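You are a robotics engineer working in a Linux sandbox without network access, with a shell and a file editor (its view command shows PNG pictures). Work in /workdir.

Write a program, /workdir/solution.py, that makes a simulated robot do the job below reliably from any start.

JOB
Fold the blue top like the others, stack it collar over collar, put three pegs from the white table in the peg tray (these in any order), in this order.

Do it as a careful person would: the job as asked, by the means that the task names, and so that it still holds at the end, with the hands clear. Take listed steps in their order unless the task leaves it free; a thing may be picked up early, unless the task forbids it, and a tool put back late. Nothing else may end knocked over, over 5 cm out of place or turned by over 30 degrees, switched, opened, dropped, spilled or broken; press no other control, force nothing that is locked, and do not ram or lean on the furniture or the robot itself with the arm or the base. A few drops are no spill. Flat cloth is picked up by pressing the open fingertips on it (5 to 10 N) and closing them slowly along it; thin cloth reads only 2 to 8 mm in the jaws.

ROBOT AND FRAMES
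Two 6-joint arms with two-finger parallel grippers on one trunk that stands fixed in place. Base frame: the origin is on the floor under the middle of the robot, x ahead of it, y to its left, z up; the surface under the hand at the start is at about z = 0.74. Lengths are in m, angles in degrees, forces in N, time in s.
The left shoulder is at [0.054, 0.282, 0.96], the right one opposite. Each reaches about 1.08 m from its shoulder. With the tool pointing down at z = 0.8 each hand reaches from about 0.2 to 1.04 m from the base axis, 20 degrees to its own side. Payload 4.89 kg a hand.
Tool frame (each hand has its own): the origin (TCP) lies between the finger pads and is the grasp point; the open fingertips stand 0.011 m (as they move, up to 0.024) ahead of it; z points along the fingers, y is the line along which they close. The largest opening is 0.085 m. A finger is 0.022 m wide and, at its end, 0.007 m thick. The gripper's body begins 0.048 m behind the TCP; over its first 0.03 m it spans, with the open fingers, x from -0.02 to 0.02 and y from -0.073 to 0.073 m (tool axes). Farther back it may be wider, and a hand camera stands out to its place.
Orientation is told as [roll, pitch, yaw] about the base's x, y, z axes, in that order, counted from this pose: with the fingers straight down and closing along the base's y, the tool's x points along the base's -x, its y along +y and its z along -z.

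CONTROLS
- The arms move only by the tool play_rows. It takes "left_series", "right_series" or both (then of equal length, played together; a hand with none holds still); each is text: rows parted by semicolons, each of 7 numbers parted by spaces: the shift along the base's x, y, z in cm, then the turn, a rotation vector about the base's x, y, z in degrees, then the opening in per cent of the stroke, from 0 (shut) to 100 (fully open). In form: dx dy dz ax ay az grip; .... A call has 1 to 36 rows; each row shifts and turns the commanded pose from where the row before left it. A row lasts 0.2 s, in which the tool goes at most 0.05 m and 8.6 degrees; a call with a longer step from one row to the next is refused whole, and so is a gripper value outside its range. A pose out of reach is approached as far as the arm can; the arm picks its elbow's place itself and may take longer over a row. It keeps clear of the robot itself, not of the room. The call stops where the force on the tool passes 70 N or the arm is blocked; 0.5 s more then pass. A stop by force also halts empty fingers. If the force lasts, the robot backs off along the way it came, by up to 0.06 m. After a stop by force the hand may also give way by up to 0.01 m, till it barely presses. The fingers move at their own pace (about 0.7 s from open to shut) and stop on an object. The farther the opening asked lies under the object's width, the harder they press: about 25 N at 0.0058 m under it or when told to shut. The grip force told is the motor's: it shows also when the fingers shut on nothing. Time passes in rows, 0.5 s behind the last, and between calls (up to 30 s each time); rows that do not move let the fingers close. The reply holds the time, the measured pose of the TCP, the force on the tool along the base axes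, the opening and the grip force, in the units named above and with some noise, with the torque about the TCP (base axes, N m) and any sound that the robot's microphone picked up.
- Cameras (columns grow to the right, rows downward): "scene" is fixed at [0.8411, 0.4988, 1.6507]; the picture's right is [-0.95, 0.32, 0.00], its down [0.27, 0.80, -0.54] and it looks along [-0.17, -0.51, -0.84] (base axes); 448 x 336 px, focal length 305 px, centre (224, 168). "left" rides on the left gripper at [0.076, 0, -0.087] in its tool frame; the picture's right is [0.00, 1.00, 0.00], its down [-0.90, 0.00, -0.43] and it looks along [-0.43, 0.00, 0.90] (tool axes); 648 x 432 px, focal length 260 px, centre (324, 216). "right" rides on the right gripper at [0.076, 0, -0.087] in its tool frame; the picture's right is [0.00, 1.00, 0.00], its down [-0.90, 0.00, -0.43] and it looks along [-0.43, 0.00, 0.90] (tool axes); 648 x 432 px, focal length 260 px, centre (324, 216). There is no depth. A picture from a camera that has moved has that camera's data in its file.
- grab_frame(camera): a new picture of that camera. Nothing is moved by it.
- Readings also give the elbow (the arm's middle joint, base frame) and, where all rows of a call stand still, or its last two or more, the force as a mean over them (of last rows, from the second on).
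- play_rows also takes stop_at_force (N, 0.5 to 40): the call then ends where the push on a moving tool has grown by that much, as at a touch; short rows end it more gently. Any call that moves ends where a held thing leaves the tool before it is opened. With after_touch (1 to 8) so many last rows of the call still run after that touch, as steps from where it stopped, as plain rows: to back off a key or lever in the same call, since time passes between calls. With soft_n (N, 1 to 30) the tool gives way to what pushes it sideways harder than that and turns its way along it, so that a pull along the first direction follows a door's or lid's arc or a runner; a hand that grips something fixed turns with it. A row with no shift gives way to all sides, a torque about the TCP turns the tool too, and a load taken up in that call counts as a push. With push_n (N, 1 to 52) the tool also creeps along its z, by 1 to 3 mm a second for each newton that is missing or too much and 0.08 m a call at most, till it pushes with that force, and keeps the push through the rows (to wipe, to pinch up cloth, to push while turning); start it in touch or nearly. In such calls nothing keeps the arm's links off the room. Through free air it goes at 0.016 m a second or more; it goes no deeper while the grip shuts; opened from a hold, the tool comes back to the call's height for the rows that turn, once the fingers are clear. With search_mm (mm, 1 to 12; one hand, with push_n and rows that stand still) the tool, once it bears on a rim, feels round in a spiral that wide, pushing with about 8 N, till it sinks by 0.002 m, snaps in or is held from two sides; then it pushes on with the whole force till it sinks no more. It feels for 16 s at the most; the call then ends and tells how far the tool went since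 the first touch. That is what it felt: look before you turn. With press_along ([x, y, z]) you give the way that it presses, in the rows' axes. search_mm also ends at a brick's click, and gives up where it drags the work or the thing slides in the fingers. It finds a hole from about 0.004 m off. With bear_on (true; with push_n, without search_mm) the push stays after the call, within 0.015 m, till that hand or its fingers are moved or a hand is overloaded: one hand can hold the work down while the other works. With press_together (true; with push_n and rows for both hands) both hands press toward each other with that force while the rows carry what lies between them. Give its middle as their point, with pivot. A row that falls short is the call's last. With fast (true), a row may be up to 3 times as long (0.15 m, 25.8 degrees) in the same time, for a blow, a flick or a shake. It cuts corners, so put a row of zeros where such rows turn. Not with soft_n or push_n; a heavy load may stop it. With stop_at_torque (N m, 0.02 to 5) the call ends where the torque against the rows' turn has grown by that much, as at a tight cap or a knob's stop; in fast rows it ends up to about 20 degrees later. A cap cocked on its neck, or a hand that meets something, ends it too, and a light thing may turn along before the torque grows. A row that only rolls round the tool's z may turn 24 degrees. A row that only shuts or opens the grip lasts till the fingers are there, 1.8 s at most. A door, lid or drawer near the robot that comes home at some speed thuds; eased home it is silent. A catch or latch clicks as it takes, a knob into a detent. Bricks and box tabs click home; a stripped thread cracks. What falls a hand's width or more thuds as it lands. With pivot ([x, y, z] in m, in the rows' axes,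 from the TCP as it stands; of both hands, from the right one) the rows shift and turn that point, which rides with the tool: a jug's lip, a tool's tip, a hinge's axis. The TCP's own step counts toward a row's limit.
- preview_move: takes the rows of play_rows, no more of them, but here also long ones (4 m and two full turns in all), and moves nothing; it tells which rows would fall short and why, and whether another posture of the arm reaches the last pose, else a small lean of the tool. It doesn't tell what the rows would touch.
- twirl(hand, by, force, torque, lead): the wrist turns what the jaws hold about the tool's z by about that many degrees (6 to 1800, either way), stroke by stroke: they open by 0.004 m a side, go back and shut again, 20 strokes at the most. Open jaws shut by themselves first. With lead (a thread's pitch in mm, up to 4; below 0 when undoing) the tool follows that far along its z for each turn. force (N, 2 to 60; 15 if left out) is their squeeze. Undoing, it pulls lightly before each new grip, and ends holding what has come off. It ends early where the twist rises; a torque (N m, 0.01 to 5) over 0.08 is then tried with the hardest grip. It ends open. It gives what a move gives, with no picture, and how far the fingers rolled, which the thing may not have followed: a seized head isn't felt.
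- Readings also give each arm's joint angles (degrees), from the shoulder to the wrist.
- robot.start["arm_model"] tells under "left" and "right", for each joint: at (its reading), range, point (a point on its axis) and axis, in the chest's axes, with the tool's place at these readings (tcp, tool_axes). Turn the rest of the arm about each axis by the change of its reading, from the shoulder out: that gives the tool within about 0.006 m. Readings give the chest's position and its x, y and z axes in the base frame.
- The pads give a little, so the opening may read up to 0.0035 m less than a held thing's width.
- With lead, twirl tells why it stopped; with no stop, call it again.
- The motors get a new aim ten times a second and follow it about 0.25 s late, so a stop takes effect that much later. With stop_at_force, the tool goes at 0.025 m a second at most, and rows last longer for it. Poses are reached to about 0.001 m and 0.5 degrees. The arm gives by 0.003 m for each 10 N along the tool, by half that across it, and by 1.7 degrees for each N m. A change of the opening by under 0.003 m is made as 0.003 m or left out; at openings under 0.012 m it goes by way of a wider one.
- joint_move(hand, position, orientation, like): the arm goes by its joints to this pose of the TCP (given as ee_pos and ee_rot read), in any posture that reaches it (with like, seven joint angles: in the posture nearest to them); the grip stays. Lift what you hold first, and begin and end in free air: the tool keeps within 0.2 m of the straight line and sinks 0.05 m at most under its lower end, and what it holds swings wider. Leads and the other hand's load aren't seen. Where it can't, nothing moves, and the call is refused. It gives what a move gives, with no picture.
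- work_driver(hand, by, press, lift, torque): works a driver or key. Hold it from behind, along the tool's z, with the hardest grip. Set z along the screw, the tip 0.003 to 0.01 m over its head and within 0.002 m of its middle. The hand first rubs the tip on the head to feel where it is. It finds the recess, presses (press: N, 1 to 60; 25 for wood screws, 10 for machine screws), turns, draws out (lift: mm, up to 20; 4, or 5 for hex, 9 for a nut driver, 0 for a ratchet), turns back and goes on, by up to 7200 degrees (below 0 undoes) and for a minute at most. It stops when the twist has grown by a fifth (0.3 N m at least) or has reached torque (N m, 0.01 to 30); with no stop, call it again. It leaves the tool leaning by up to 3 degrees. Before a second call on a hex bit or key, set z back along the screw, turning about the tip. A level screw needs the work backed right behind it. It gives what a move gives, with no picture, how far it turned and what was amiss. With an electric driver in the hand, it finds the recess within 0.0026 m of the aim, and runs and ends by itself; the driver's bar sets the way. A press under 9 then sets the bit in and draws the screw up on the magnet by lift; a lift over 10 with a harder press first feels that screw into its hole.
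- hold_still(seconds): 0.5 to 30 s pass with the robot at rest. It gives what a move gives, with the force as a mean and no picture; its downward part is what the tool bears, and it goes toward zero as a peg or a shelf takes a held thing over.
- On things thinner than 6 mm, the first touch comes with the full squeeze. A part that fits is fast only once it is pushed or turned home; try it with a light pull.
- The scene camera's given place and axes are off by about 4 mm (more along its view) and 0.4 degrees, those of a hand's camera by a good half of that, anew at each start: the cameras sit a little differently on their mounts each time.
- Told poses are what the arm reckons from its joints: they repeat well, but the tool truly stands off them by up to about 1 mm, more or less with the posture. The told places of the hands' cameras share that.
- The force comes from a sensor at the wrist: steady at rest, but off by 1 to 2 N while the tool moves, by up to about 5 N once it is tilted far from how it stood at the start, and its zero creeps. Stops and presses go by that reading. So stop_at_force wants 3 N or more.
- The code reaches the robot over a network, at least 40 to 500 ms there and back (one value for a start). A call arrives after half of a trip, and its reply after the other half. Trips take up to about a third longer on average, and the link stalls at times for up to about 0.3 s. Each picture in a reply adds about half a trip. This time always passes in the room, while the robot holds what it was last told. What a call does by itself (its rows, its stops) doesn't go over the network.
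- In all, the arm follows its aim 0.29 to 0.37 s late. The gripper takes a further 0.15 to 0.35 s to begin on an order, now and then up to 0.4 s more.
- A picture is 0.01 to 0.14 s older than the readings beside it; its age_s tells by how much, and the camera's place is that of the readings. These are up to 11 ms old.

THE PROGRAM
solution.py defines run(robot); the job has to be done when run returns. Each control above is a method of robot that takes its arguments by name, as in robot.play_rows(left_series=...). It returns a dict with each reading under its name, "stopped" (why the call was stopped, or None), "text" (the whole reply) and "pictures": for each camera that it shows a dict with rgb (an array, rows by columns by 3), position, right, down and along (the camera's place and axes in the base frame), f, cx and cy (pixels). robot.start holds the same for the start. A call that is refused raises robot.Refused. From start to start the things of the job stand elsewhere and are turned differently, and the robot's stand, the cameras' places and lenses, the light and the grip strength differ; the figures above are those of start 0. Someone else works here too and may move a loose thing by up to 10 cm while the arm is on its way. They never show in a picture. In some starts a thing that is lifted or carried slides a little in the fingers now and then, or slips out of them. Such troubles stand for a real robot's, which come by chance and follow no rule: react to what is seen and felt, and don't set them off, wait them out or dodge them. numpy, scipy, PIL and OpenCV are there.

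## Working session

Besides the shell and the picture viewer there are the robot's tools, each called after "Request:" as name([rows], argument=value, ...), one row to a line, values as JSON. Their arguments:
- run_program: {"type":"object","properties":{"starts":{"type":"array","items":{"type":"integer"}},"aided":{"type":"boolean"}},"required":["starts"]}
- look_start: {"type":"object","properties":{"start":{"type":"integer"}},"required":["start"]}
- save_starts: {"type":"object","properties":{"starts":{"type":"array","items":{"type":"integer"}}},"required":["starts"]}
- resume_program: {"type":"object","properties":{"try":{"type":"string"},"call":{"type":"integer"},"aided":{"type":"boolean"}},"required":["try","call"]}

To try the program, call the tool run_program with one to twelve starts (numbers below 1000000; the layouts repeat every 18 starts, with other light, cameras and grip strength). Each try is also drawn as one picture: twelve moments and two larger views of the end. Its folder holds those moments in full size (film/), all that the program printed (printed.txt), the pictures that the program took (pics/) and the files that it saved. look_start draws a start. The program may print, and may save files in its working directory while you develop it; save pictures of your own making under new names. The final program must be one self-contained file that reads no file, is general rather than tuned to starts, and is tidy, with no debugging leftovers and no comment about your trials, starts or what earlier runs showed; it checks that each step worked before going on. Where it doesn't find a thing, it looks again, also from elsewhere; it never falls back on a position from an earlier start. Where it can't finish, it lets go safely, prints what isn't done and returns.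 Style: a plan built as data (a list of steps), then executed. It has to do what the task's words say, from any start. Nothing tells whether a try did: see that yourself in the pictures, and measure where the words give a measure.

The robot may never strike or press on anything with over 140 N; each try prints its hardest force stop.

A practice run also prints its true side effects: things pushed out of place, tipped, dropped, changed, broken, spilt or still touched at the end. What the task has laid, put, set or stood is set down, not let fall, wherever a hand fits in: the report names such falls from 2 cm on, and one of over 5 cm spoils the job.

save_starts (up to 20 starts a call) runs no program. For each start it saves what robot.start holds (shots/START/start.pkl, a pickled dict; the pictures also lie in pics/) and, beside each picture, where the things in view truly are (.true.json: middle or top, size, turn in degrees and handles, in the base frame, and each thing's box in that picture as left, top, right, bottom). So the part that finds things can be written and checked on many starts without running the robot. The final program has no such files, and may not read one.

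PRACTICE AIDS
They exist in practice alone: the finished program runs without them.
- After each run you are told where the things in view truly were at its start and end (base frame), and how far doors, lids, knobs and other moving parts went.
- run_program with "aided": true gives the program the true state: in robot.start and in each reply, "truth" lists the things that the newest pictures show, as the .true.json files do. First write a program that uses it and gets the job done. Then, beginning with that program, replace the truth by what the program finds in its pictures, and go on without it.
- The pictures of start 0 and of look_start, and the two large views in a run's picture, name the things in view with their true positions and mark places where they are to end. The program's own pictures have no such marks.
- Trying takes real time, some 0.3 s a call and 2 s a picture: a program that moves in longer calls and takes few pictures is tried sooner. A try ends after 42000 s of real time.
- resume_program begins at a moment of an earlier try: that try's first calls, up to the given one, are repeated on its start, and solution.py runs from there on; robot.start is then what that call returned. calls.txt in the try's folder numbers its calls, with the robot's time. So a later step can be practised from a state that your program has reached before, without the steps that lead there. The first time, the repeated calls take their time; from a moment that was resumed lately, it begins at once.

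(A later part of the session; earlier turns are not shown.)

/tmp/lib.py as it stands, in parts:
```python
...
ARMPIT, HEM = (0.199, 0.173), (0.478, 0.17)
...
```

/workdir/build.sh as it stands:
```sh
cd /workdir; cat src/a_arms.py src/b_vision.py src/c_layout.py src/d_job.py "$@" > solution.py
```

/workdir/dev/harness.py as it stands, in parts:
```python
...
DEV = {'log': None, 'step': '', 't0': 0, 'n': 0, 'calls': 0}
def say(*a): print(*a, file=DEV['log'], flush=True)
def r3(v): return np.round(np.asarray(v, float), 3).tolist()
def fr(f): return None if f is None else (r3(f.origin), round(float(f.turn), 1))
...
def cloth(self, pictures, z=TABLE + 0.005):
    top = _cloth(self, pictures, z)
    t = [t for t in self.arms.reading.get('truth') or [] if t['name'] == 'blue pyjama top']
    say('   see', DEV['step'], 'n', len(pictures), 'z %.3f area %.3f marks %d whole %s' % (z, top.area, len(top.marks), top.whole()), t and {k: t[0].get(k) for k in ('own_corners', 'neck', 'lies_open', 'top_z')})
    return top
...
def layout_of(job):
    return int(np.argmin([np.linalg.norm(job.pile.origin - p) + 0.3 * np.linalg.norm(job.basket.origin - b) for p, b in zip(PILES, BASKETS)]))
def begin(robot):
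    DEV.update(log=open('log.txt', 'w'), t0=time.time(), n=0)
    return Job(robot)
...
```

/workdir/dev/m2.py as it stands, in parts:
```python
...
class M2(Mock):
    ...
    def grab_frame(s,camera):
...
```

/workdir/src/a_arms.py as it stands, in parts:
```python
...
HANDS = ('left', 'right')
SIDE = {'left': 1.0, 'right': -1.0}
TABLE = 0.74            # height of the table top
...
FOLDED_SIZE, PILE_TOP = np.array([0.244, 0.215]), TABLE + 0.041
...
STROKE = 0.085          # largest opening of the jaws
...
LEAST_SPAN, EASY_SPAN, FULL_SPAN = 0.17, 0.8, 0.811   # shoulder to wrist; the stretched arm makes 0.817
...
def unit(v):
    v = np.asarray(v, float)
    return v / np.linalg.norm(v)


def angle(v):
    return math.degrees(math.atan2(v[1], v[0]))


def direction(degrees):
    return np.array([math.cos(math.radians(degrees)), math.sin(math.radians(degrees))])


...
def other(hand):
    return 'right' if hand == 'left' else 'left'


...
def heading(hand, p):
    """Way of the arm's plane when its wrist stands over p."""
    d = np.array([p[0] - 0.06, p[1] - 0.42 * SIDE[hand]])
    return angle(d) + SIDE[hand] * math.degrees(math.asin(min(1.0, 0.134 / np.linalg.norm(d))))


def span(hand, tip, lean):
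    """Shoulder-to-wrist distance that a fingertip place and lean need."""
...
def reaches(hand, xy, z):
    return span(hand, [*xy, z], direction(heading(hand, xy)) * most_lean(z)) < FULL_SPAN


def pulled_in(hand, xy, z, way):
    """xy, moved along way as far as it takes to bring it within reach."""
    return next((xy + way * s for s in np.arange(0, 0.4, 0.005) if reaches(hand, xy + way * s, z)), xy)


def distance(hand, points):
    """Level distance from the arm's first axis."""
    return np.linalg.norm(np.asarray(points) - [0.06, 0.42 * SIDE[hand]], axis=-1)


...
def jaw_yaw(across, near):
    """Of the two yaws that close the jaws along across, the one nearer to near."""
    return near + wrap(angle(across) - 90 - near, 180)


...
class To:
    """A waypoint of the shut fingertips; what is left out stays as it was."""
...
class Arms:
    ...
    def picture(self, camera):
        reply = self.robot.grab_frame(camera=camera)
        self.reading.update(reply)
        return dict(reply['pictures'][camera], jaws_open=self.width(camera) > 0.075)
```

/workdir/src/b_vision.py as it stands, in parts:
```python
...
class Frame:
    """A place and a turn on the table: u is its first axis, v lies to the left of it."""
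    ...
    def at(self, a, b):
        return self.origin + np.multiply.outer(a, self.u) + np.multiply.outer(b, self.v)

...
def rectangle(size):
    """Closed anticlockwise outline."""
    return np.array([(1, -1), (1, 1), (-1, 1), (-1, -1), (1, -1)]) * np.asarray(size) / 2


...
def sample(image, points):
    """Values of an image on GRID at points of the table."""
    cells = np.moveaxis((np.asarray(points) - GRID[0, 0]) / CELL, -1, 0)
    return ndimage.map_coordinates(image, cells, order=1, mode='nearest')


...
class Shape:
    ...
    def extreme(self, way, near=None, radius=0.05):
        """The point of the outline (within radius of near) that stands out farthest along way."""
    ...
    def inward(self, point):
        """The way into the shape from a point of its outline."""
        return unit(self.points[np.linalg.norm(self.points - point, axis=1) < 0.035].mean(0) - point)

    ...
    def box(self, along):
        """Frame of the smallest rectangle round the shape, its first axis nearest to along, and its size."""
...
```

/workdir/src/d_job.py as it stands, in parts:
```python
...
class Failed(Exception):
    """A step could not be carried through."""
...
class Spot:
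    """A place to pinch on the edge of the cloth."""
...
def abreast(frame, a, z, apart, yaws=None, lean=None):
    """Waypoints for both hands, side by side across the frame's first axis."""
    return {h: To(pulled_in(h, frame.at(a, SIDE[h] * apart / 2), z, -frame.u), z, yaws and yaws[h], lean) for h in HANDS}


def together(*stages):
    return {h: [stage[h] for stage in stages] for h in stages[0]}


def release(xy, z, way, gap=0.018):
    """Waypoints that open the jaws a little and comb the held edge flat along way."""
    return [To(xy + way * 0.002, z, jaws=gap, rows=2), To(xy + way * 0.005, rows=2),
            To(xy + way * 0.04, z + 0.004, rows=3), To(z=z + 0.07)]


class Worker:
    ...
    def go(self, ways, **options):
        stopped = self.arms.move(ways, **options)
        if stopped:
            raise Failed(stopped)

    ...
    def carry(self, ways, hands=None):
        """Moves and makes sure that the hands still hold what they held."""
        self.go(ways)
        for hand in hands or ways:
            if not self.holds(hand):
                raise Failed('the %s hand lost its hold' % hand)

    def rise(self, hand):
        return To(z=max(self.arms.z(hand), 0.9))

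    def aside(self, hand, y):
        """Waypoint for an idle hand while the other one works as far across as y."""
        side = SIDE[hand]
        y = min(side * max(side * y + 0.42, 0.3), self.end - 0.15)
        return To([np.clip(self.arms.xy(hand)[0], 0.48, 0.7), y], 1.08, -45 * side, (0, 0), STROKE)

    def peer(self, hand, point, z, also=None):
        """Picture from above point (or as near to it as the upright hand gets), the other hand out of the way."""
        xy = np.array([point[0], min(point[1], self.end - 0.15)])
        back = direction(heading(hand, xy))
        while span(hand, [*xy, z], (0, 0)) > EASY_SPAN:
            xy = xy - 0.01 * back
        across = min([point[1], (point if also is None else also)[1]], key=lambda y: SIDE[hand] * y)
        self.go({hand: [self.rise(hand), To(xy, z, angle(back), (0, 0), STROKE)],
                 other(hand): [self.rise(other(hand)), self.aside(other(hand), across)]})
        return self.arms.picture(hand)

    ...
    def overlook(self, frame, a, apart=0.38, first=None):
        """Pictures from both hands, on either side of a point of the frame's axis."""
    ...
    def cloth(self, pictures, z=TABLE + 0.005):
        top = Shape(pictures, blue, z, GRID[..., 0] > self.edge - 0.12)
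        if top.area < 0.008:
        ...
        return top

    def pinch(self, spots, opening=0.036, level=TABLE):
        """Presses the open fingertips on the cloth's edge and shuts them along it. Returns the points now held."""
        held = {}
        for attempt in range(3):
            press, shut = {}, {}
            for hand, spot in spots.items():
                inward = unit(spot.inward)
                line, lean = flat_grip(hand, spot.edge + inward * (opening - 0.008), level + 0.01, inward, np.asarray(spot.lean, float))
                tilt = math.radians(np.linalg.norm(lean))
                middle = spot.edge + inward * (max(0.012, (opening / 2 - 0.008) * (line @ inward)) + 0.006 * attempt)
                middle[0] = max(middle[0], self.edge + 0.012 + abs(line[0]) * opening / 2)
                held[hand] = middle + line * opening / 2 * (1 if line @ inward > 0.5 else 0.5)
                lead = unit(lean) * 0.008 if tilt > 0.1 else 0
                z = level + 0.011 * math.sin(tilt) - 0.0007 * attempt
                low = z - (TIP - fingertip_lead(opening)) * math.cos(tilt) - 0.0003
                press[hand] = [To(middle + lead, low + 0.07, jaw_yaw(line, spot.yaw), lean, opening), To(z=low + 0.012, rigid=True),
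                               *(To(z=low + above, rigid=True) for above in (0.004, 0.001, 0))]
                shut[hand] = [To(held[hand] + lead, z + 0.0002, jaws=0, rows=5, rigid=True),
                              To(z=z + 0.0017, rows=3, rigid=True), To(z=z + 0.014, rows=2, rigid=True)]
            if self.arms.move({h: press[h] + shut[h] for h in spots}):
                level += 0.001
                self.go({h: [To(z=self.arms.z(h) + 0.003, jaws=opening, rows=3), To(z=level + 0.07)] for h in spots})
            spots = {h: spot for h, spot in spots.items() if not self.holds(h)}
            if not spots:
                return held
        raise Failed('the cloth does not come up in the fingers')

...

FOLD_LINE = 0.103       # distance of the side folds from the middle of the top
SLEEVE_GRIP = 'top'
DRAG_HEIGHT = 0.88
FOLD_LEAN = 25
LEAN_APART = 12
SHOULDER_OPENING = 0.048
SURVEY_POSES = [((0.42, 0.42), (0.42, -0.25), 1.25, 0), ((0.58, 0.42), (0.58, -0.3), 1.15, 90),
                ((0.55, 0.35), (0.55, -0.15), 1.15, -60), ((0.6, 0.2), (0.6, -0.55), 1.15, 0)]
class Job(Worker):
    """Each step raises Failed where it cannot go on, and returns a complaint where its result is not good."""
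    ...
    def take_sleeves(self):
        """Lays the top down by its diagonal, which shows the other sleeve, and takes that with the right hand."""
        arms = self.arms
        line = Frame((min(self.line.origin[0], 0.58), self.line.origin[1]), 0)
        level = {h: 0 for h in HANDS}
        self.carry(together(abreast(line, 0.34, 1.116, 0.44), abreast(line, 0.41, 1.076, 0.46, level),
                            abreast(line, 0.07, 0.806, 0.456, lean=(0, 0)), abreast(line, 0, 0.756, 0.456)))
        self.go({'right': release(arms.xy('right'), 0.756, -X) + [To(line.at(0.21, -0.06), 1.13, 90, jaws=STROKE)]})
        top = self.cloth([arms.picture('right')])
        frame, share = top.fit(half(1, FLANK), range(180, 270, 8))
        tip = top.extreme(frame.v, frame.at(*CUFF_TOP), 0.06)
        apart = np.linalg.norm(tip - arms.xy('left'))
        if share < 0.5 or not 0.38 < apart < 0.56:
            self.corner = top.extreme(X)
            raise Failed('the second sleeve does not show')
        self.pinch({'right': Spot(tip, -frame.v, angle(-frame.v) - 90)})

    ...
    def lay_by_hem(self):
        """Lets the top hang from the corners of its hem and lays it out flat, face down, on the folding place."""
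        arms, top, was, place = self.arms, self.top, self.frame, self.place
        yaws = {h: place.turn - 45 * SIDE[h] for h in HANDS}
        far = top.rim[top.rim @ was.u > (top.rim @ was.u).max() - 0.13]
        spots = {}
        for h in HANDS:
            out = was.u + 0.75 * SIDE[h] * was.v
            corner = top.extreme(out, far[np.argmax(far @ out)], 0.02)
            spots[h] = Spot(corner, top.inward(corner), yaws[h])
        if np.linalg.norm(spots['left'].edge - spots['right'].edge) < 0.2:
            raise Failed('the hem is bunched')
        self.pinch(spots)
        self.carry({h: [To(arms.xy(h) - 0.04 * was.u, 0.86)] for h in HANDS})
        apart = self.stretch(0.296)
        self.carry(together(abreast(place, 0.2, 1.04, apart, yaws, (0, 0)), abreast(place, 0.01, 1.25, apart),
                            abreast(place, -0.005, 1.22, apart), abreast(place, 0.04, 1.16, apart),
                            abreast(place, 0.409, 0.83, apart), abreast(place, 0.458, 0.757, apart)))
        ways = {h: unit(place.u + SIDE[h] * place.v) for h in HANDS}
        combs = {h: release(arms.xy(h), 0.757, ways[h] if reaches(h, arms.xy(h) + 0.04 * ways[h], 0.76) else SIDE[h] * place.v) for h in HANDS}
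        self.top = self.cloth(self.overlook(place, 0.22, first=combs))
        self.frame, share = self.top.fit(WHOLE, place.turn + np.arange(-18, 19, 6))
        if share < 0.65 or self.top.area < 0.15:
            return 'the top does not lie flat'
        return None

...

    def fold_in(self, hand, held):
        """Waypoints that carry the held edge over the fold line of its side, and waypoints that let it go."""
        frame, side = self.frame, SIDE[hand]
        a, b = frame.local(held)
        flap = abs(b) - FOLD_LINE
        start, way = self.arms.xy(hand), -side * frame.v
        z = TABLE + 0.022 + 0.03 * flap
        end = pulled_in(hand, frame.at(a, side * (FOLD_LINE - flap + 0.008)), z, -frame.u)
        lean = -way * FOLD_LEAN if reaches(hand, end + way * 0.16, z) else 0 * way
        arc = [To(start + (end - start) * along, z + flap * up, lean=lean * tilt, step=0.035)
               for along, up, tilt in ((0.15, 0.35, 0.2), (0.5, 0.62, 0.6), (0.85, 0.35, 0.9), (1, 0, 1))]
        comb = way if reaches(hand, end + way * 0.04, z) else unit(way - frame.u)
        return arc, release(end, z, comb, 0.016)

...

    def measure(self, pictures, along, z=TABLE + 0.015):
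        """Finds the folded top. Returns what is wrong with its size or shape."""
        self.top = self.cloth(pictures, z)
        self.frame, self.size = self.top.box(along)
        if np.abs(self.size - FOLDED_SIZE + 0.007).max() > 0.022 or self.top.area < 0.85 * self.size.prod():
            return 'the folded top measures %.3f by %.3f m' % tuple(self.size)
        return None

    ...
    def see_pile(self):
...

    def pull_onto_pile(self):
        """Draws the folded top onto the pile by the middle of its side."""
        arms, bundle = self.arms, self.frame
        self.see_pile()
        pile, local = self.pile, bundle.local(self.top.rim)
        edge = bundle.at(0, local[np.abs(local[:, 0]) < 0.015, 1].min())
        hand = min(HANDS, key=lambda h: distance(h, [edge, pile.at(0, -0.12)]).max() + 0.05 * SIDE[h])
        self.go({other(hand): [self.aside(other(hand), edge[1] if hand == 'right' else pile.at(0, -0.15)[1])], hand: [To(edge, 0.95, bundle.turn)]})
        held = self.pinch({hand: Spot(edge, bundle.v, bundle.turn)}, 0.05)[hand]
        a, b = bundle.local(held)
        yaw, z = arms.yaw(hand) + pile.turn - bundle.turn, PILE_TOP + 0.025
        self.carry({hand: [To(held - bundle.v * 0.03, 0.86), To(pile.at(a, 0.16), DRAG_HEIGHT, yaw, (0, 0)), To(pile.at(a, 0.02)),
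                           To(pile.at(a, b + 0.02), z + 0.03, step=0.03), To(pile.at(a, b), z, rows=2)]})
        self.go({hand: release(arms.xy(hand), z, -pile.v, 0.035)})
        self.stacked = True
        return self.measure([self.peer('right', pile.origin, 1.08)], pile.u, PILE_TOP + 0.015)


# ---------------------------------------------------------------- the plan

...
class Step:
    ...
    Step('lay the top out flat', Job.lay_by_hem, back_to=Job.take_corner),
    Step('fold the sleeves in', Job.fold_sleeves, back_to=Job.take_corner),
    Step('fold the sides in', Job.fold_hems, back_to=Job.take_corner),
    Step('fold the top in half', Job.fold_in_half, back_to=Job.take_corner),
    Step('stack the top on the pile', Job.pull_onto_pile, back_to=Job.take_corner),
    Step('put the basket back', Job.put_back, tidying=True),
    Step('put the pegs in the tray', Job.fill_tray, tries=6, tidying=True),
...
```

```bash
cd /workdir; cp -r src /tmp/src_r1; python3 - <<'E'
p='src/a_arms.py'; s=open(p).read()
s=s.replace('''def distance(hand, points):''','''def upright_at(hand, xy, z):
    """xy, moved back towards the shoulder until the hand can stand upright there."""
    xy, back = np.asarray(xy, float), direction(heading(hand, xy))
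    while span(hand, [*xy, z], (0, 0)) > EASY_SPAN:
        xy = xy - 0.01 * back
    return xy


def distance(hand, points):''')
open(p,'w').write(s)

p='src/d_job.py'; s=open(p).read()
def rep(a,b):
    global s
    assert s.count(a)==1,(s.count(a),a)
    s=s.replace(a,b)
rep('''        xy = np.array([point[0], min(point[1], self.end - 0.15)])
        back = direction(heading(hand, xy))
        while span(hand, [*xy, z], (0, 0)) > EASY_SPAN:
            xy = xy - 0.01 * back
''','''        xy = upright_at(hand, [point[0], min(point[1], self.end - 0.15)], z)
''')
rep("To(xy, z, angle(back), (0, 0), STROKE)]","To(xy, z, heading(hand, xy), (0, 0), STROKE)]")
rep('''def release(xy, z, way, gap=0.018):''','''def release(xy, z, way, gap=0.018, length=0.04):''')
rep('''To(xy + way * 0.04, z + 0.004, rows=3), To(z=z + 0.07)]''','''To(xy + way * length, z + 0.004, rows=3), To(z=z + 0.07)]''')
rep('''                middle[0] = max(middle[0], self.edge + 0.012 + abs(line[0]) * opening / 2)
''','''                if level <= TABLE + 0.001:
                    middle[0] = max(middle[0], self.edge + 0.012 + abs(line[0]) * opening / 2)
''')
rep('''FOLD_LINE = 0.103       # distance of the side folds from the middle of the top
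SLEEVE_GRIP = 'top'
DRAG_HEIGHT = 0.88
FOLD_LEAN = 25
LEAN_APART = 12
SHOULDER_OPENING = 0.048
''','''FOLD_LINE = 0.1         # distance of the side folds from the middle of the top
K = dict(run_in=0.1, hem_line=0.098, sleeve_line=0.1, sleeve_a=0.165, comb=0.04, second_up=0.0, grip_a=0.0, drag_z=0.92, drop=0.025, veer=0.0)
''')
rep('''        line = Frame((min(self.line.origin[0], 0.58), self.line.origin[1]), 0)
''','''        line = Frame((max(self.edge + 0.015, 0.35), self.line.origin[1]), 0)
''')
rep('''[To(line.at(0.21, -0.06), 1.13, 90, jaws=STROKE)]})''','''[To(upright_at('right', line.at(0.23, -0.09), 1.13), 1.13, 90, jaws=STROKE)]})''')
rep('''        if share < 0.5 or not 0.38 < apart < 0.56:''','''        if share < 0.5 or not 0.35 < apart < 0.56:''')
rep('''        self.carry(together(abreast(place, 0.2, 1.04, apart, yaws, (0, 0)), abreast(place, 0.01, 1.25, apart),
                            abreast(place, -0.005, 1.22, apart), abreast(place, 0.04, 1.16, apart),
                            abreast(place, 0.409, 0.83, apart), abreast(place, 0.458, 0.757, apart)))
''','''        first = -min(K['run_in'], place.origin[0] - 0.25)
        self.carry(together(abreast(place, 0.2, 1.04, apart, yaws, (0, 0)), abreast(place, first + 0.01, 1.25, apart),
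                            abreast(place, first - 0.005, 1.22, apart)))
        self.dev_hang()
        self.carry(together(abreast(place, first + 0.04, 1.16, apart), abreast(place, 0.205, 1.005, apart),
                            abreast(place, 0.409, 0.83, apart), abreast(place, 0.458, 0.757, apart)))
''')
a=s.index("    def fold_in(self, hand, held):"); b=s.index("    def measure(self")
s=s[:a]+'''    def fold_in(self, hand, held, line, up=0.0, comb=0.04):
        """Waypoints that carry the held edge over the fold line of its side, and waypoints that let it go."""
        frame, side = self.frame, SIDE[hand]
        a, b = frame.local(held)
        flap = abs(b) - line
        start, way = self.arms.xy(hand), -side * frame.v
        z = TABLE + 0.022 + 0.03 * flap + up
        end = pulled_in(hand, frame.at(a, side * (line - flap + 0.008)), z, -frame.u)
        arc = [To(start + (end - start) * along, z + flap * height, lean=(0, 0), step=0.035)
               for along, height in ((0.15, 0.35), (0.5, 0.62), (0.85, 0.35), (1, 0))]
        return arc, release(end, z, way if reaches(hand, end + way * 0.04, z) else unit(way - frame.u), 0.016, comb)

    def fold_sides(self, spots, line, up=0.0, comb_length=0.04):
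        """Pinches both sides of the top at once and folds them in, one after the other."""
        frame = self.frame
        held = self.pinch(spots, 0.038)
        arc, comb = self.fold_in('right', held['right'], line, 0, comb_length)
        self.carry({'right': arc, 'left': [To(lean=-frame.v * 12), To(lean=-frame.v * 26)]})
        self.go({'right': comb + [To(frame.at(frame.local(held['right'])[0], -0.42), 0.95, lean=(0, 0))]})
        arc, comb = self.fold_in('left', held['left'], line, up, comb_length)
        self.carry({'left': arc})
        self.top = self.cloth(self.overlook(frame, 0.24, first={'left': comb}))

    def fold_hems(self):
        top, frame = self.top, self.frame
        local = frame.local(top.rim)
        spots = {}
        for h in HANDS:
            side = SIDE[h]
            a = frame.local(top.extreme(frame.u + side * frame.v, frame.at(HEM[0], side * HEM[1]), 0.07))[0] - K.get('hem_in', 0.02)
            while a > 0.36 and not reaches(h, frame.at(a, side * 0.06), TABLE + 0.022):
                a -= 0.005
            b = side * np.max(side * local[np.abs(local[:, 0] - a) < 0.008, 1])
            spots[h] = Spot(frame.at(a, b), -side * frame.v, frame.turn)
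        self.fold_sides(spots, K['hem_line'])
        local = frame.local(self.top.rim)
        if np.abs(local[local[:, 0] > 0.43, 1]).max(initial=0) > 0.135:
            return 'a corner of the hem still sticks out'
        return None

    def fold_sleeves(self):
        top, frame = self.top, self.frame
        local, spots = frame.local(top.rim), {}
        for h in HANDS:
            side, a = SIDE[h], K['sleeve_a']
            cuff = frame.at(a, side * np.max(side * local[np.abs(local[:, 0] - a) < 0.008, 1]))
            spots[h] = Spot(cuff, unit(top.inward(cuff) - side * frame.v), frame.turn)
        self.fold_sides(spots, K['sleeve_line'], K['second_up'], K['comb'])
        _, size = self.top.box(frame.u)
        if abs(size[1] - FOLDED_SIZE[1]) > 0.03:
            return 'the folded sides make it %.3f m wide' % size[1]
        return None

    def fold_in_half(self):
        """Takes the strip by its shoulders and lays them on the hem."""
        arms, z = self.arms, TABLE + 0.038
        strip, _ = self.top.box(self.frame.u)
        local, spots = strip.local(self.top.rim), {}
        for h in HANDS:
            b = SIDE[h] * 0.08
            a = np.min(local[np.abs(local[:, 1] - b) < 0.008, 0], initial=0)
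            spots[h] = Spot(strip.at(a, b), strip.u, strip.turn - 90 * SIDE[h], -SIDE[h] * strip.v * 12)
        overhangs = min(spot.edge[0] for spot in spots.values()) < self.edge + 0.02
        held = self.pinch(spots, 0.048, TABLE + 0.0015 * overhangs)
        hem, start = local[:, 0].max(), np.mean([strip.local(held[h])[0] for h in HANDS])
        apart = strip.local(arms.xy('left'))[1] - strip.local(arms.xy('right'))[1] + 0.008
        back = max(np.linalg.norm(pulled_in(h, p, z, -strip.u) - p) for h in HANDS for p in [strip.at(hem, SIDE[h] * 0.08)])
        back += 0.025 * (back > 0)
        start, end = start - back, hem - 0.052 - max(0, back - 0.02)
        yaws, leans = {h: jaw_yaw(strip.u, arms.yaw(h)) for h in HANDS}, {h: spots[h].lean for h in HANDS}

        def arc(*stages):
            return {h: [To(strip.at(start + (end - start) * along, SIDE[h] * apart / 2), height, yaws[h], leans[h])
                        for along, height in stages] for h in HANDS}

        self.carry(arc((0, TABLE + 0.028), (0.12, 0.845), (0.35, 0.905), (0.5, 0.91)))
        local = strip.local(self.cloth([arms.picture(h) for h in HANDS]).rim)
        seen = local[(np.abs(local[:, 1]) < 0.04) & (np.abs(local[:, 0] - end - 0.052) < 0.05), 0]
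        if len(seen) > 20:
            self.dev_note('hem', end + 0.052, np.median(seen), back)
            end = np.median(seen) - 0.052
        self.carry(arc((0.62, 0.905), (0.87, 0.84), (1, z)))
        combs = {h: release(arms.xy(h), z, strip.u, 0.024) for h in HANDS}
        return self.measure(self.overlook(strip, end - 0.06, first=combs), strip.u)

'''+s[b:]
a=s.index("    def pull_onto_pile(self):"); b=s.index("# ---------------------------------------------------------------- the plan")
s=s[:a]+'''    def free_hand_for(self, *points):
        """The hand that reaches these points best, the other one having made way."""
        hand = min(HANDS, key=lambda h: distance(h, points).max() + 0.05 * SIDE[h])
        across = min((p[1] for p in points), key=lambda y: SIDE[hand] * y)
        self.go({other(hand): [self.rise(other(hand)), self.aside(other(hand), across)], hand: [self.rise(hand), To(points[0], 0.95)]})
        return hand

    def see_stack(self):
        return self.measure([self.peer('right', self.pile.origin, 1.08)], self.pile.u, PILE_TOP + 0.012)

    def pull_onto_pile(self):
        """Draws the folded top onto the pile by its side."""
        arms, bundle = self.arms, self.frame
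        self.see_pile()
        pile, local = self.pile, bundle.local(self.top.rim)
        edge = bundle.at(K['grip_a'], local[np.abs(local[:, 0] - K['grip_a']) < 0.015, 1].min())
        hand = self.free_hand_for(edge, pile.at(0, -0.15))
        held = self.pinch({hand: Spot(edge, bundle.v, bundle.turn)}, 0.05)[hand]
        a, b = bundle.local(held) + [0.008, -0.012]
        yaw, z = arms.yaw(hand) + pile.turn - bundle.turn, PILE_TOP + K['drop']
        self.carry({hand: [To(held - bundle.v * 0.03, 0.86), To(pile.at(a + K['veer'], 0.16), K['drag_z'], yaw, (0, 0)), To(pile.at(a + K['veer'] / 2, 0.02)),
                           To(pile.at(a, b + 0.02), PILE_TOP + 0.055, step=0.03), To(pile.at(a, b), z, rows=2)]})
        self.go({hand: release(arms.xy(hand), z, -pile.v, 0.035)})
        self.stacked = True
        return self.see_stack()

    def stack_edges(self):
        """The top's edge at two places of each side of the pile: (how far it stops short, the point, the way out)."""
        pile, edges = self.pile, []
        local = pile.local(self.top.rim)
        for axis, way in enumerate((pile.u, pile.v)):
            for sign in (-1, 1):
                for across in (-0.07, 0.07):
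                    near = local[np.abs(local[:, 1 - axis] - across) < 0.012]
                    if len(near) == 0:
                        raise Failed('the top lies beside the pile')
                    point = near[np.argmax(sign * near[:, axis])]
                    edges.append((FOLDED_SIZE[axis] / 2 - 0.007 * (axis == 0) - sign * point[axis], pile.at(*point), sign * way))
        return edges

    def tug(self, edge, way, length):
        """Draws an edge of the stacked top outward."""
        hand = self.free_hand_for(edge)
        self.pinch({hand: Spot(edge, -way, heading(hand, edge))}, 0.044, PILE_TOP + 0.002)
        end, z = self.arms.xy(hand) + way * length, PILE_TOP + K['drop']
        self.carry({hand: [To(end - way * length / 2, PILE_TOP + 0.04), To(end, z, rows=2)]})
        self.go({hand: release(end, z, way, 0.035)})

    def square_up(self):
        for _ in range(4):
            short, edge, way = max(self.stack_edges(), key=lambda e: e[0])
            if short < 0.014:
                return None
            self.tug(edge, way, short + 0.004)
            self.see_stack()
        return 'the top does not lie square on the pile'


'''+s[b:]
rep('''    Step('fold the sleeves in', Job.fold_sleeves, back_to=Job.take_corner),
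    Step('fold the sides in', Job.fold_hems, back_to=Job.take_corner),
''','''    Step('fold the sides in', Job.fold_hems, back_to=Job.take_corner),
    Step('fold the sleeves in', Job.fold_sleeves, back_to=Job.take_corner),
''')
rep('''    Step('put the basket back\'''','''    Step('square it up with the pile', Job.square_up, back_to=Job.take_corner),
    Step('put the basket back\'''')
open(p,'w').write(s)

p='dev/harness.py'; s=open(p).read()
rep('''t and {k: t[0].get(k) for k in ('own_corners', 'neck', 'lies_open', 'top_z')})''','''t and {k: t[0].get(k) for k in ('centre', 'corners', 'own_corners', 'neck', 'lies_open', 'top_z')},
        [(t['centre'], t['yaw']) for t in self.arms.reading.get('truth') or [] if t['name'] == 'folded pyjama top'])''')
s+='''Job.dev_note = lambda self, *a: say('   note', *[r3(x) if isinstance(x, (float, np.ndarray)) else x for x in a])
Job.dev_hang = lambda self: None
'''
open(p,'w').write(s)
E
cat dev/fake.py; cat dev/m2.py; cat dev/picsof.py
```

```text
# ---- dry run: the cloth stays in the basket, its pictures are made up
def fake_shape(poly):
    global colour_map
    keep = colour_map
    colour_map = lambda *a: (cells_of(poly).astype(float), np.ones(GRID.shape[:2], bool))
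    try: return Shape([], blue, TABLE)
    finally: colour_map = keep
def fake_cloth(self, pictures, z=TABLE + 0.005):
    s, (x, y), A = DEV['step'], self.lane(), self.arms; W = WHOLE.copy()
    if s == 'take_corner' and z > TABLE + 0.03: return _cloth(self, pictures, z)
    if s == 'take_corner': P = np.array([[0, -0.06], [0.07, 0.05], [0.06, 0.2], [-0.1, 0.2], [-0.06, 0.03]]) + [x, y]
    elif s == 'take_opposite_corner':
        h = A.xy('right'); P = np.array([[0.01, 0.38], [0.08, 0.3], [0.08, 0.03], [-0.02, 0.03], [-0.02, 0.23], [-0.08, 0.31]]) + h
    elif s == 'take_sleeves': P = Frame(A.xy('left') + [0.27, -0.088], 219).at(*W[W[:, 1] > -0.1].T)
    elif s == 'lay_by_sleeves': P = Frame(self.line.at(-0.05, 0), 0).at(*(W * [0.85, 0.92]).T)
    elif s == 'lay_by_hem': P = self.place.at(*W.T)
    elif s == 'fold_sleeves':
        W[:, 1] = np.clip(W[:, 1], -np.interp(W[:, 0], [0.1, 0.48], [0.103, 0.17]), np.interp(W[:, 0], [0.1, 0.48], [0.103, 0.17])); P = self.frame.at(*W.T)
    elif s == 'fold_hems': W[:, 1] = np.clip(W[:, 1], -0.105, 0.105); P = self.frame.at(*W.T)
    elif s == 'fold_in_half': P = self.frame.at(*(rectangle((0.237, 0.21)) + [0.36 - DEV.get('back', 0), 0]).T)
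    elif s == 'half_H': P = self.frame.at(*(rectangle((0.237, 0.21)) + [0.12, 0]).T)
    elif s == 'turn_over' and not self.stacked: P = Frame((A.xy('right')[0], A.xy('right')[1]), 0).at(*rectangle((0.237, 0.21)).T)
    else: P = self.pile.at(*rectangle((0.237, 0.21)).T)
    return fake_shape(P)
_holds = Worker.holds
def fake_holds(self, hand):
    return self.arms.aim[hand][6] < 0.012 if DEV['step'] in CLOTH_STEPS else _holds(self, hand)
def fake_move(self, ways, **kw):
    if DEV['step'] == 'take_corner' and 'left' in ways:
        for to in ways['left']:
            if to.z is not None and TABLE + 0.02 < to.z < TABLE + 0.032: to.z += 0.1
    return move(self, ways, **kw)
Worker.cloth, Worker.holds, Arms.move = fake_cloth, fake_holds, fake_move
CLOTH_STEPS = 'take_corner take_opposite_corner take_sleeves lay_by_sleeves lay_by_hem fold_sleeves fold_hems fold_in_half half_H turn_over pull_onto_pile'.split()
def run(robot):
    job = begin(robot)
    if not attempt(job, 'survey', Job.survey, 2): return
    say('LAYOUT', layout_of(job), 'edge', r3([job.edge, job.end]), 'pile', fr(job.pile), 'tray', fr(job.tray), 'place', fr(job.place), 'line', fr(job.line), 'spot', job.tray_spot)
    attempt(job, 'park_pegs', Job.park_pegs, 4); attempt(job, 'make_room', Job.make_room, 2)
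    for name in CLOTH_STEPS[:7]: attempt(job, name, getattr(Job, name))
    top, frame = job.top, job.frame
    attempt(job, 'fold_in_half', Job.fold_in_half); attempt(job, 'pull_onto_pile', Job.pull_onto_pile)
    job.stacked = False
    for name in ('put_back', 'fill_tray', 'withdraw'): attempt(job, name, getattr(Job, name), 3)
"""Offline driver: table things drawn from the truth, pegs and boxes follow the hands."""
import sys, os, importlib; sys.path.insert(0,'/workdir/dev'); sys.path.insert(0,'/workdir')
from mock import *; from truth import truth; import solution as S
TAB=[(.60,.69),(.35,.74),(.2,1.09),(.25,.94),(.3,1.14),(.55,.84),(.2,1.09),(.2,1.09),(.3,.99),(.35,1.04),(.25,1.09),(.6,.79),(.35,1.04),(.35,1.14),(.65,.84),(.3,1.19),(.4,.9),(.55,.84)]
class M2(Mock):
    def __init__(s,i):
        super().__init__(i,None); T=truth(i); F=lambda t,d=0:S.Frame(t['centre'][:2],t['yaw']+d)
        s.e,s.end=TAB[i]; s.pegs=[F(t,90) for t in T['peg']]; s.pegs=[p for k,p in enumerate(s.pegs) if all(np.linalg.norm(p.origin-q.origin)>0.01 for q in s.pegs[:k])]
        s.tray=F(T['peg tray'][0] if 'peg tray' in T else T['pot'][0] if 0 else dict(centre={6:(.37,-.28),7:(.35,-.34),8:(.4,-.42),11:(.74,-.53)}[i],yaw=20)); s.basket=F(T['wash basket'][0]) if 'wash basket' in T else S.Frame(S.BASKETS[i],8); s.pile=F(T['folded pyjama top'][0],90) if 'folded pyjama top' in T else S.Frame(S.PILES[i],0); s.held={}; s.start.pop('truth'); s.s.pop('truth',None)
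    def play_rows(s,**kw):
        hs=[h for h in base.SIDE if h+'_series' in kw]; P={h:s.P[h] for h in hs}
        for h in hs:
            p,R=P[h]
            for r in np.array([[float(x) for x in r.split()] for r in kw[h+'_series'].split(';')]):
                q=p+r[:3]/100; R=Rot.from_rotvec(r[3:6],degrees=True).as_matrix()@R; tip=q+0.024*R[:,2]; w=r[6]*0.00085; yaw=S.angle(R[:,1]); p=q
                if h in s.held:
                    f,loc,d,ww=s.held[h]; f.__init__(S.Frame(tip[:2],yaw).at(*loc),yaw+d)
                    if w>ww: del s.held[h]
                elif w<0.012 and tip[2]<0.79:
                    for f,size,ww in [(g,(0,0),0.019) for g in s.pegs]+[(s.tray,S.TRAY_SIZE,0.004),(s.basket,S.BASKET_SIZE,0.005)]:
                        if w<ww and abs(f.outside(tip[:2],size))<0.015 and (ww>0.01 or tip[2]>0.755): s.held[h]=(f,S.Frame(tip[:2],yaw).local(f.origin),f.turn-yaw,ww); break
                if h=='left' and (tip[1]>s.end+0.11-0.07): print('   WALL',tip.round(3))
        r=super().play_rows(**kw)
        for h in hs:
            if h in s.held: s.s[h+'_grip_width']=s.held[h][3]
            elif s.s[h+'_grip_width']<=0.003 and 'fake_shape' in dir(S): s.s[h+'_grip_width']=0.0
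        return dict(s.s)
    def grab_frame(s,camera):
        pic=dict(s.start['pictures'][camera]); p,R=s.P[camera]; pic.update(position=p+R@[0.076,0,-0.087],right=R[:,1],down=R@[-0.903,0,-0.43],along=R@[-0.43,0,0.903])
        im=np.full((432,648,3),120,'u1'); box=lambda f,size:f.at(*S.rectangle(size).T)
        L=[(box(S.Frame([s.e+.36,s.end-.75],0),S.TABLE_SIZE),.74,(200,200,200)),(box(s.basket,S.BASKET_SIZE),.795,(235,235,235)),(box(s.basket,S.BASKET_SIZE-.014),.795,(180,180,180)),(box(s.basket,(.2,.16)),.78,(70,140,200)),
           (box(s.pile,S.FOLDED_SIZE-.016),.775,(200,180,50)),(box(S.Frame(s.pile.at(.07,0),s.pile.turn),(.006,.08)),.781,(140,126,35)),(box(s.tray,S.TRAY_SIZE),.778,(50,130,65))]+[(box(g,(.076,.02)),.751,(210,120,50)) for g in s.pegs]
        for poly,z,col in L:
            u,v,d=base.project(pic,np.c_[poly,np.full(len(poly),z)])
            if d.min()>0.02: cv2.fillPoly(im,[np.int32(np.c_[u,v]*8-4)],col,cv2.LINE_AA,3)
            elif z==.74:
                X=S.GRID[::3,::3][S.cells_of(poly)[::3,::3]]; u,v,d=base.project(pic,np.c_[X,np.full(len(X),z)]); k=(d>0.05)&(abs(u)<3000)&(abs(v)<3000); cv2.fillPoly(im,[cv2.convexHull(np.int32(np.c_[u,v][k]*8-4))],col,cv2.LINE_AA,3)
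        pic['rgb']=im; return dict(s.s,pictures={camera:pic})
os.makedirs('/tmp/mk',exist_ok=True)
for i in map(int,sys.argv[1:]):
    os.makedirs(f'/tmp/mk/{i}',exist_ok=True); os.chdir(f'/tmp/mk/{i}')
    m=M2(i); import builtins; keep=builtins.print
    import mock; mock.print=lambda *a: keep('   ',S.DEV['step'],*a); print=mock.print
    S.run(m); txt=open('log.txt').read().splitlines(); keep(i,'t',round(m.s['t']),'pics',S.DEV['n'])
    for l in txt:
        if l.startswith(('FAILED','LAYOUT')) or (l.startswith('DONE') and not l.split(None,2)[2].startswith(('None','(['))): keep('  ',l)
    if 'Trace' in '\n'.join(txt): t='\n'.join(txt); keep(t[t.index('Trace'):][:1500])
import glob
def pics(run):
    """[(step, path)] of the program's pictures in order"""
    tags=[l.split()[3] for l in open(f'runs/{run}/log.txt') if l.startswith('   pic ')]
    fs=sorted((f[:-5] for f in glob.glob(f'runs/{run}/pics/*.json') if '/000_' not in f), key=lambda f:int(f.split('/')[-1].split('_')[0]))
    return list(zip(tags,fs))
```

```bash
cd /workdir; python3 - <<'E'
p='src/d_job.py'; s=open(p).read()
def rep(a,b):
    global s
    assert s.count(a)==1,(s.count(a),a)
    s=s.replace(a,b)
rep('''        held = {}
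        for attempt in range(3):''','''        held, nearest = {}, self.edge + 0.012 if level == TABLE else 0
        for attempt in range(3):''')
rep('''                if level <= TABLE + 0.001:
                    middle[0] = max(middle[0], self.edge + 0.012 + abs(line[0]) * opening / 2)
''','''                middle[0] = max(middle[0], nearest + abs(line[0]) * opening / 2)
''')
rep('''        local = strip.local(self.cloth([arms.picture(h) for h in HANDS]).rim)
        seen = local[(np.abs(local[:, 1]) < 0.04) & (np.abs(local[:, 0] - end - 0.052) < 0.05), 0]
''','''        top = self.cloth([arms.picture(h) for h in HANDS])
        local = strip.local(top.rim[sample(top.seen, top.rim + 0.01 * strip.u)])
        seen = local[(np.abs(local[:, 1]) < 0.04) & (np.abs(local[:, 0] - end - 0.052) < 0.05), 0]
''')
open(p,'w').write(s)
p='dev/fake.py'; s=open(p).read()
rep("""    elif s == 'fold_sleeves':
        W[:, 1] = np.clip(W[:, 1], -np.interp(W[:, 0], [0.1, 0.48], [0.103, 0.17]), np.interp(W[:, 0], [0.1, 0.48], [0.103, 0.17])); P = self.frame.at(*W.T)
    elif s == 'fold_hems':""","""    elif s == 'fold_hems':
        W[:, 1] = np.clip(W[:, 1], -np.interp(W[:, 0], [0.2, 0.22, 0.48], [0.3, 0.17, 0.1]), np.interp(W[:, 0], [0.2, 0.22, 0.48], [0.3, 0.17, 0.1])); P = self.frame.at(*W.T)
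    elif s == 'fold_sleeves':""")
rep("""    elif s == 'fold_in_half': P = self.frame.at(*(rectangle((0.237, 0.21)) + [0.36 - DEV.get('back', 0), 0]).T)""",
"""    elif s == 'fold_in_half' and A.z('left') < 1: P = self.frame.at(*(rectangle((0.237, 0.21)) + [self.frame.local(A.xy('left'))[0] + 0.12, 0]).T); DEV['P'] = P
    elif s == 'fold_in_half': P = DEV['P']
    elif s == 'square_up':
        DEV['k'] = DEV.get('k', 0) + 1; P = self.pile.at(*(rectangle((0.237, 0.21)) + [(0.02, 0), (-0.02, 0), (0, -0.02), (0, 0)][min(DEV['k'] - 1, 3)]).T)
    elif s == 'pull_onto_pile': P = self.pile.at(*(rectangle((0.237, 0.21)) + [0, 0.02]).T)""")
rep("fold_sleeves fold_hems fold_in_half half_H turn_over pull_onto_pile","fold_hems fold_sleeves fold_in_half pull_onto_pile square_up tug")
rep("attempt(job, 'pull_onto_pile', Job.pull_onto_pile)","attempt(job, 'pull_onto_pile', Job.pull_onto_pile); attempt(job, 'square_up', Job.square_up)")
open(p,'w').write(s)
E
cat > dev/r2.py <<'E'

NAMES = 'run_in hem_line hem_in sleeve_line sleeve_a comb second_up grip_a drag_z drop veer'.split()
VARIANTS = {
    0: (0.10, .098, .02, .10, .165, .04, 0, -0.025, .92, .016, 0),
    1: (0.10, .098, .05, .097, .185, .04, .006, 0, .95, .016, 0.03),
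    4: (0.10, .098, .02, .097, .165, .02, .006, -0.045, .92, .025, 0),
    5: (0.15, .098, .02, .10, .185, .04, 0, -0.025, .95, .016, 0),
    6: (0.10, .098, .05, .10, .165, .07, 0, 0, .92, .016, .03),
    7: (0.10, .094, .02, .097, .185, .02, .006, -0.025, .93, .025, .03),
    10: (0.10, .098, .05, .097, .165, .04, 0, -0.045, .95, .016, 0),
    12: (0.15, .094, .02, .10, .185, .07, .006, 0, .92, .016, 0),
    14: (0.06, .098, .02, .10, .165, .04, 0, -0.025, .93, .016, 0),
    15: (0.10, .098, .05, .10, .185, .04, .006, -0.025, .92, .025, 0),
    16: (0.15, .098, .02, .097, .165, .04, .006, 0, .94, .016, 0.03),
    17: (0.10, .094, .05, .097, .185, .02, 0, -0.045, .93, .025, 0.03)}
def dev_hang(self):
    if 'fake_shape' in globals(): return
    self.arms.robot.grab_frame(camera='scene'); DEV['n'] += 1; say('   pic', DEV['n'], 'scene', 'hang')
Job.dev_hang = dev_hang
def edges(job): say('   note edges', r3([e[0] for e in job.stack_edges()]))
def forced_tug(job):
    edges(job); short, edge, way = job.stack_edges()[4]
    job.tug(edge, way, max(short, 0.006) + 0.004); c = job.see_stack(); edges(job); return c
def rule_tug(job):
    short, edge, way = max(job.stack_edges(), key=lambda e: e[0])
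    if short < 0.012: raise Failed('no tug needed')
    job.tug(edge, way, short + 0.004); c = job.see_stack(); edges(job); return c
def run(robot):
    job = begin(robot)
    if not attempt(job, 'survey', Job.survey, 2): return
    k = layout_of(job); K.update(zip(NAMES, VARIANTS.get(k, VARIANTS[0])))
    say('LAYOUT', k, list(K.values()), 'edge', r3([job.edge, job.end]), 'pile', fr(job.pile), 'tray', fr(job.tray), 'place', fr(job.place), 'line', fr(job.line), 'spot', job.tray_spot)
    attempt(job, 'park_pegs', Job.park_pegs, 4); attempt(job, 'make_room', Job.make_room, 2)
    late = lambda s: time.time() - DEV['t0'] > s
    go = lambda name: not late(9000) and attempt(job, name, getattr(Job, name))
    for i in range(4):
        if all(go(n) for n in 'take_corner take_opposite_corner take_sleeves lay_by_sleeves lay_by_hem'.split()): break
        if late(4000) or i == 3: return
    for n in 'fold_hems fold_sleeves fold_in_half pull_onto_pile'.split():
        if not go(n): return
    for f in (forced_tug, rule_tug, rule_tug):
        if late(8700) or not attempt(job, 'tug', f): break
E
sh build.sh dev/harness.py dev/fake.py; (python3 dev/m2.py 0 1 2 3 4 5 6 7 8 > /tmp/o1 2>&1 &  python3 dev/m2.py 9 10 11 12 13 14 15 16 17 > /tmp/o2 2>&1; wait); cat /tmp/o1 /tmp/o2 | grep -v LAYOUT | cut -c1-220
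```

```text
0 t 356 pics 52
   DONE square_up the top does not lie square on the pile ([0.88, -0.519], -0.0) [0.237, 0.21]
1 t 261 pics 42
    lay_by_hem    BAD call 32 {'near': (np.float64(-0.017), 'upper', 'cam', 13, array([0.3 , 0.62, 1.27]), array([0.22, 0.33, 1.27]))}
    lay_by_hem    BAD call 33 {'near': (np.float64(-0.006), 'upper', 'cam', 0, array([0.31, 0.62, 1.21]), array([0.23, 0.33, 1.21]))}
2 t 273 pics 43
3 t 270 pics 44
    lay_by_hem    BAD call 38 {'near': (np.float64(0.0), 'upper', 'cam', 14, array([0.27, 0.59, 1.24]), array([0.22, 0.29, 1.24]))}
    lay_by_hem    BAD call 39 {'near': (np.float64(0.015), 'upper', 'cam', 0, array([0.29, 0.58, 1.21]), array([0.24, 0.29, 1.21]))}
4 t 269 pics 44
5 t 271 pics 45
    lay_by_hem    BAD call 38 {'near': (np.float64(-0.021), 'upper', 'cam', 13, array([0.32, 0.64, 1.27]), array([0.21, 0.36, 1.27]))}
    lay_by_hem    BAD call 39 {'near': (np.float64(-0.013), 'upper', 'cam', 0, array([0.32, 0.64, 1.21]), array([0.22, 0.36, 1.21]))}
6 t 286 pics 44
    lay_by_hem    BAD call 44 {'near': (np.float64(0.012), 'upper', 'cam', 14, array([0.3 , 0.54, 1.24]), array([0.2 , 0.26, 1.24]))}
7 t 293 pics 45
8 t 274 pics 44
9 t 321 pics 48
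   DONE square_up the top does not lie square on the pile ([0.571, -0.097], -4.8) [0.239, 0.213]
    lay_by_hem    BAD call 32 {'near': (np.float64(-0.022), 'upper', 'cam', 13, array([0.3 , 0.64, 1.27]), array([0.22, 0.35, 1.27]))}
    lay_by_hem    BAD call 33 {'near': (np.float64(-0.013), 'upper', 'cam', 0, array([0.31, 0.64, 1.21]), array([0.23, 0.35, 1.21]))}
10 t 260 pics 43
11 t 291 pics 46
12 t 248 pics 41
    lay_by_hem    BAD call 44 {'near': (np.float64(0.003), 'upper', 'cam', 13, array([0.32, 0.6 , 1.24]), array([0.24, 0.31, 1.24]))}
    lay_by_hem    BAD call 45 {'near': (np.float64(0.023), 'upper', 'cam', 0, array([0.34, 0.59, 1.21]), array([0.26, 0.3 , 1.21]))}
13 t 292 pics 45
14 t 271 pics 45
    lay_by_hem    BAD call 33 {'near': (np.float64(0.001), 'upper', 'cam', 13, array([0.27, 0.58, 1.24]), array([0.22, 0.29, 1.24]))}
    lay_by_hem    BAD call 34 {'near': (np.float64(0.017), 'upper', 'cam', 0, array([0.29, 0.58, 1.21]), array([0.24, 0.29, 1.21]))}
15 t 255 pics 41
16 t 278 pics 45
17 t 277 pics 45
```

```bash
cd /workdir; python3 - <<'E'
p='src/d_job.py'; s=open(p).read()
def rep(a,b):
    global s
    assert s.count(a)==1,(s.count(a),a)
    s=s.replace(a,b)
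rep('''        self.carry(together(abreast(place, 0.2, 1.04, apart, yaws, (0, 0)), abreast(place, first + 0.01, 1.25, apart),
''','''        inward = -place.u * np.clip(350 * (0.38 - distance('left', place.at(first, apart / 2))), 0, 35)
        self.carry(together(abreast(place, 0.2, 1.04, apart, yaws, (0, 0)), abreast(place, first + 0.01, 1.25, apart, lean=inward),
''')
rep("abreast(place, 0.205, 1.005, apart),","abreast(place, 0.205, 1.005, apart, lean=(0, 0)),")
rep('''        for _ in range(4):
            short, edge, way = max(self.stack_edges(), key=lambda e: e[0])
            if short < 0.014:
                return None
            self.tug(edge, way, short + 0.004)
            self.see_stack()
        return 'the top does not lie square on the pile'
''','''        for tugs in range(5):
            short, edge, way = max(self.stack_edges(), key=lambda e: e[0])
            if short < 0.014:
                return None
            if tugs < 4:
                self.tug(edge, way, short + 0.004)
                self.see_stack()
        return 'the top does not lie square on the pile'
''')
open(p,'w').write(s)
E
sh build.sh dev/harness.py dev/fake.py dev/r2.py; (python3 dev/m2.py 0 1 4 5 6 7 > /tmp/o1 2>&1 &  python3 dev/m2.py 10 12 14 15 16 17 > /tmp/o2 2>&1; wait); cat /tmp/o1 /tmp/o2 | grep -v LAYOUT | cut -c1-220; grep -A12 'STEP fold_in_half' /tmp/mk/14/log.txt | cut -c1-200
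```

```text
0 t 238 pics 35
   FAILED tug no tug needed
1 t 216 pics 32
   FAILED tug no tug needed
4 t 209 pics 32
   FAILED tug no tug needed
5 t 214 pics 33
   FAILED tug no tug needed
    lay_by_hem    BAD call 38 {'near': (np.float64(-0.016), 'upper', 'cam', 13, array([0.32, 0.64, 1.27]), array([0.22, 0.36, 1.27]))}
    lay_by_hem    BAD call 39 {'near': (np.float64(-0.0), 'upper', 'cam', 0, array([0.33, 0.64, 1.21]), array([0.23, 0.36, 1.21]))}
6 t 217 pics 32
   FAILED tug no tug needed
7 t 225 pics 33
   FAILED tug no tug needed
    lay_by_hem    BAD call 32 {'near': (np.float64(-0.005), 'upper', 'cam', 14, array([0.29, 0.64, 1.24]), array([0.22, 0.35, 1.24]))}
    lay_by_hem    BAD call 33 {'near': (np.float64(0.015), 'upper', 'cam', 0, array([0.32, 0.63, 1.21]), array([0.24, 0.35, 1.21]))}
10 t 201 pics 31
   FAILED tug no tug needed
12 t 200 pics 31
   FAILED tug no tug needed
14 t 212 pics 33
   FAILED tug no tug needed
15 t 205 pics 31
   FAILED tug no tug needed
16 t 212 pics 33
   FAILED tug no tug needed
17 t 211 pics 33
   FAILED tug no tug needed
STEP fold_in_half
   mv t=173.4 wall=17 | l [0.648, 0.155, 0.758, -90.0, 0.0, -12.0] F[0.0, 0.0, 0.0] w0.0000 | r [0.646, 0.011, 0.758, 90.0, -0.0, 12.0] F[0.0, 0.0, 0.0] w0.0000 
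   mv t=175.8 wall=17 | l [0.797, 0.159, 0.91, -90.0, 0.0, -12.0] F[0.0, 0.0, 0.0] w0.0000 | r [0.797, 0.007, 0.91, 90.0, -0.0, 12.0] F[0.0, 0.0, 0.0] w0.0000 
   pic 27 left fold_in_half
   pic 28 right fold_in_half
   note hem 0.209 0.201 0.045
   mv t=177.6 wall=17 | l [0.983, 0.159, 0.778, -90.0, 9.0, -13.0] F[0.0, 0.0, 0.0] w0.0000 | r [0.983, 0.007, 0.778, 90.0, 21.0, 19.0] F[0.0, 0.0, 0.0] w0.0000 
   mv t=181.4 wall=17 | l [0.923, 0.273, 1.13, -90.0, 17.0, -0.0] F[0.0, 0.0, 0.0] w0.0850 | r [0.923, -0.107, 1.13, 90.0, 24.0, 5.0] F[0.0, 0.0, 0.0] w0.0850 
   pic 29 left fold_in_half
   pic 30 right fold_in_half
DONE fold_in_half  ([0.917, 0.083], 0.0) [0.239, 0.21]
STEP pull_onto_pile
   mv t=184.4 wall=17 | r [0.853, -0.253, 1.08, 2.0, 0.0, 0.0] F[0.0, 0.0, 0.0] w0.0850 | l [0.7, 0.3, 1.08, -45.0, 0.0, 0.0] F[0.0, 0.0, 0.0] w0.0850 
```

```bash
cd /workdir; sed -i 's/np.clip(350 \* (0.38 - distance/np.clip(700 * (0.385 - distance/' src/d_job.py; sh build.sh dev/harness.py dev/fake.py dev/r2.py; (python3 dev/m2.py 6 7 4 2 > /tmp/o1 2>&1 &  python3 dev/m2.py 10 15 13 12 > /tmp/o2 2>&1; wait); cat /tmp/o1 /tmp/o2 | grep -v 'LAYOUT\|no tug' | cut -c1-220; for i in 6 7 4 10 15; do grep -A4 'STEP lay_by_hem' /tmp/mk/$i/log.txt | tail -1 | cut -c1-200; done
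```

```text
    lay_by_hem    BAD call 38 {'near': (np.float64(0.004), 'upper', 'cam', 14, array([0.31, 0.64, 1.24]), array([0.21, 0.36, 1.24]))}
    lay_by_hem    BAD call 39 {'near': (np.float64(0.023), 'upper', 'cam', 0, array([0.34, 0.64, 1.21]), array([0.23, 0.36, 1.21]))}
6 t 217 pics 32
7 t 225 pics 33
4 t 209 pics 32
    lay_by_hem    BAD call 32 {'near': (np.float64(0.022), 'upper', 'cam', 14, array([0.3 , 0.62, 1.24]), array([0.22, 0.33, 1.24]))}
2 t 202 pics 31
    lay_by_hem    BAD call 32 {'near': (np.float64(0.012), 'upper', 'cam', 14, array([0.3 , 0.64, 1.24]), array([0.22, 0.35, 1.24]))}
10 t 200 pics 31
15 t 205 pics 31
13 t 226 pics 33
12 t 200 pics 31
   mv t=124.6 wall=15 | l [0.302, 0.648, 1.22, -65.0, -33.0, 12.0] F[0.0, 0.0, 0.0] w0.0000 | r [0.201, 0.37, 1.22, 25.0, -30.0, 20.0] F[0.0, 0.0, 0.0] w0.0000 
   mv t=135.4 wall=16 | l [0.302, 0.536, 1.22, -65.0, -33.0, 12.0] F[0.0, 0.0, 0.0] w0.0000 | r [0.201, 0.258, 1.22, 25.0, -33.0, 12.0] F[0.0, 0.0, 0.0] w0.0000 
   mv t=120.0 wall=11 | l [0.272, 0.587, 1.22, -55.0, -34.0, 6.0] F[0.0, 0.0, 0.0] w0.0000 | r [0.22, 0.295, 1.22, 35.0, -33.0, 11.0] F[0.0, 0.0, 0.0] w0.0000 
   mv t=108.2 wall=14 | l [0.286, 0.642, 1.22, -60.0, -34.0, 9.0] F[0.0, 0.0, 0.0] w0.0000 | r [0.21, 0.356, 1.22, 30.0, -30.0, 18.0] F[0.0, 0.0, 0.0] w0.0000 
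   mv t=113.0 wall=10 | l [0.272, 0.584, 1.22, -55.0, -34.0, 6.0] F[0.0, 0.0, 0.0] w0.0000 | r [0.221, 0.293, 1.22, 35.0, -32.0, 11.0] F[0.0, 0.0, 0.0] w0.0000 
```

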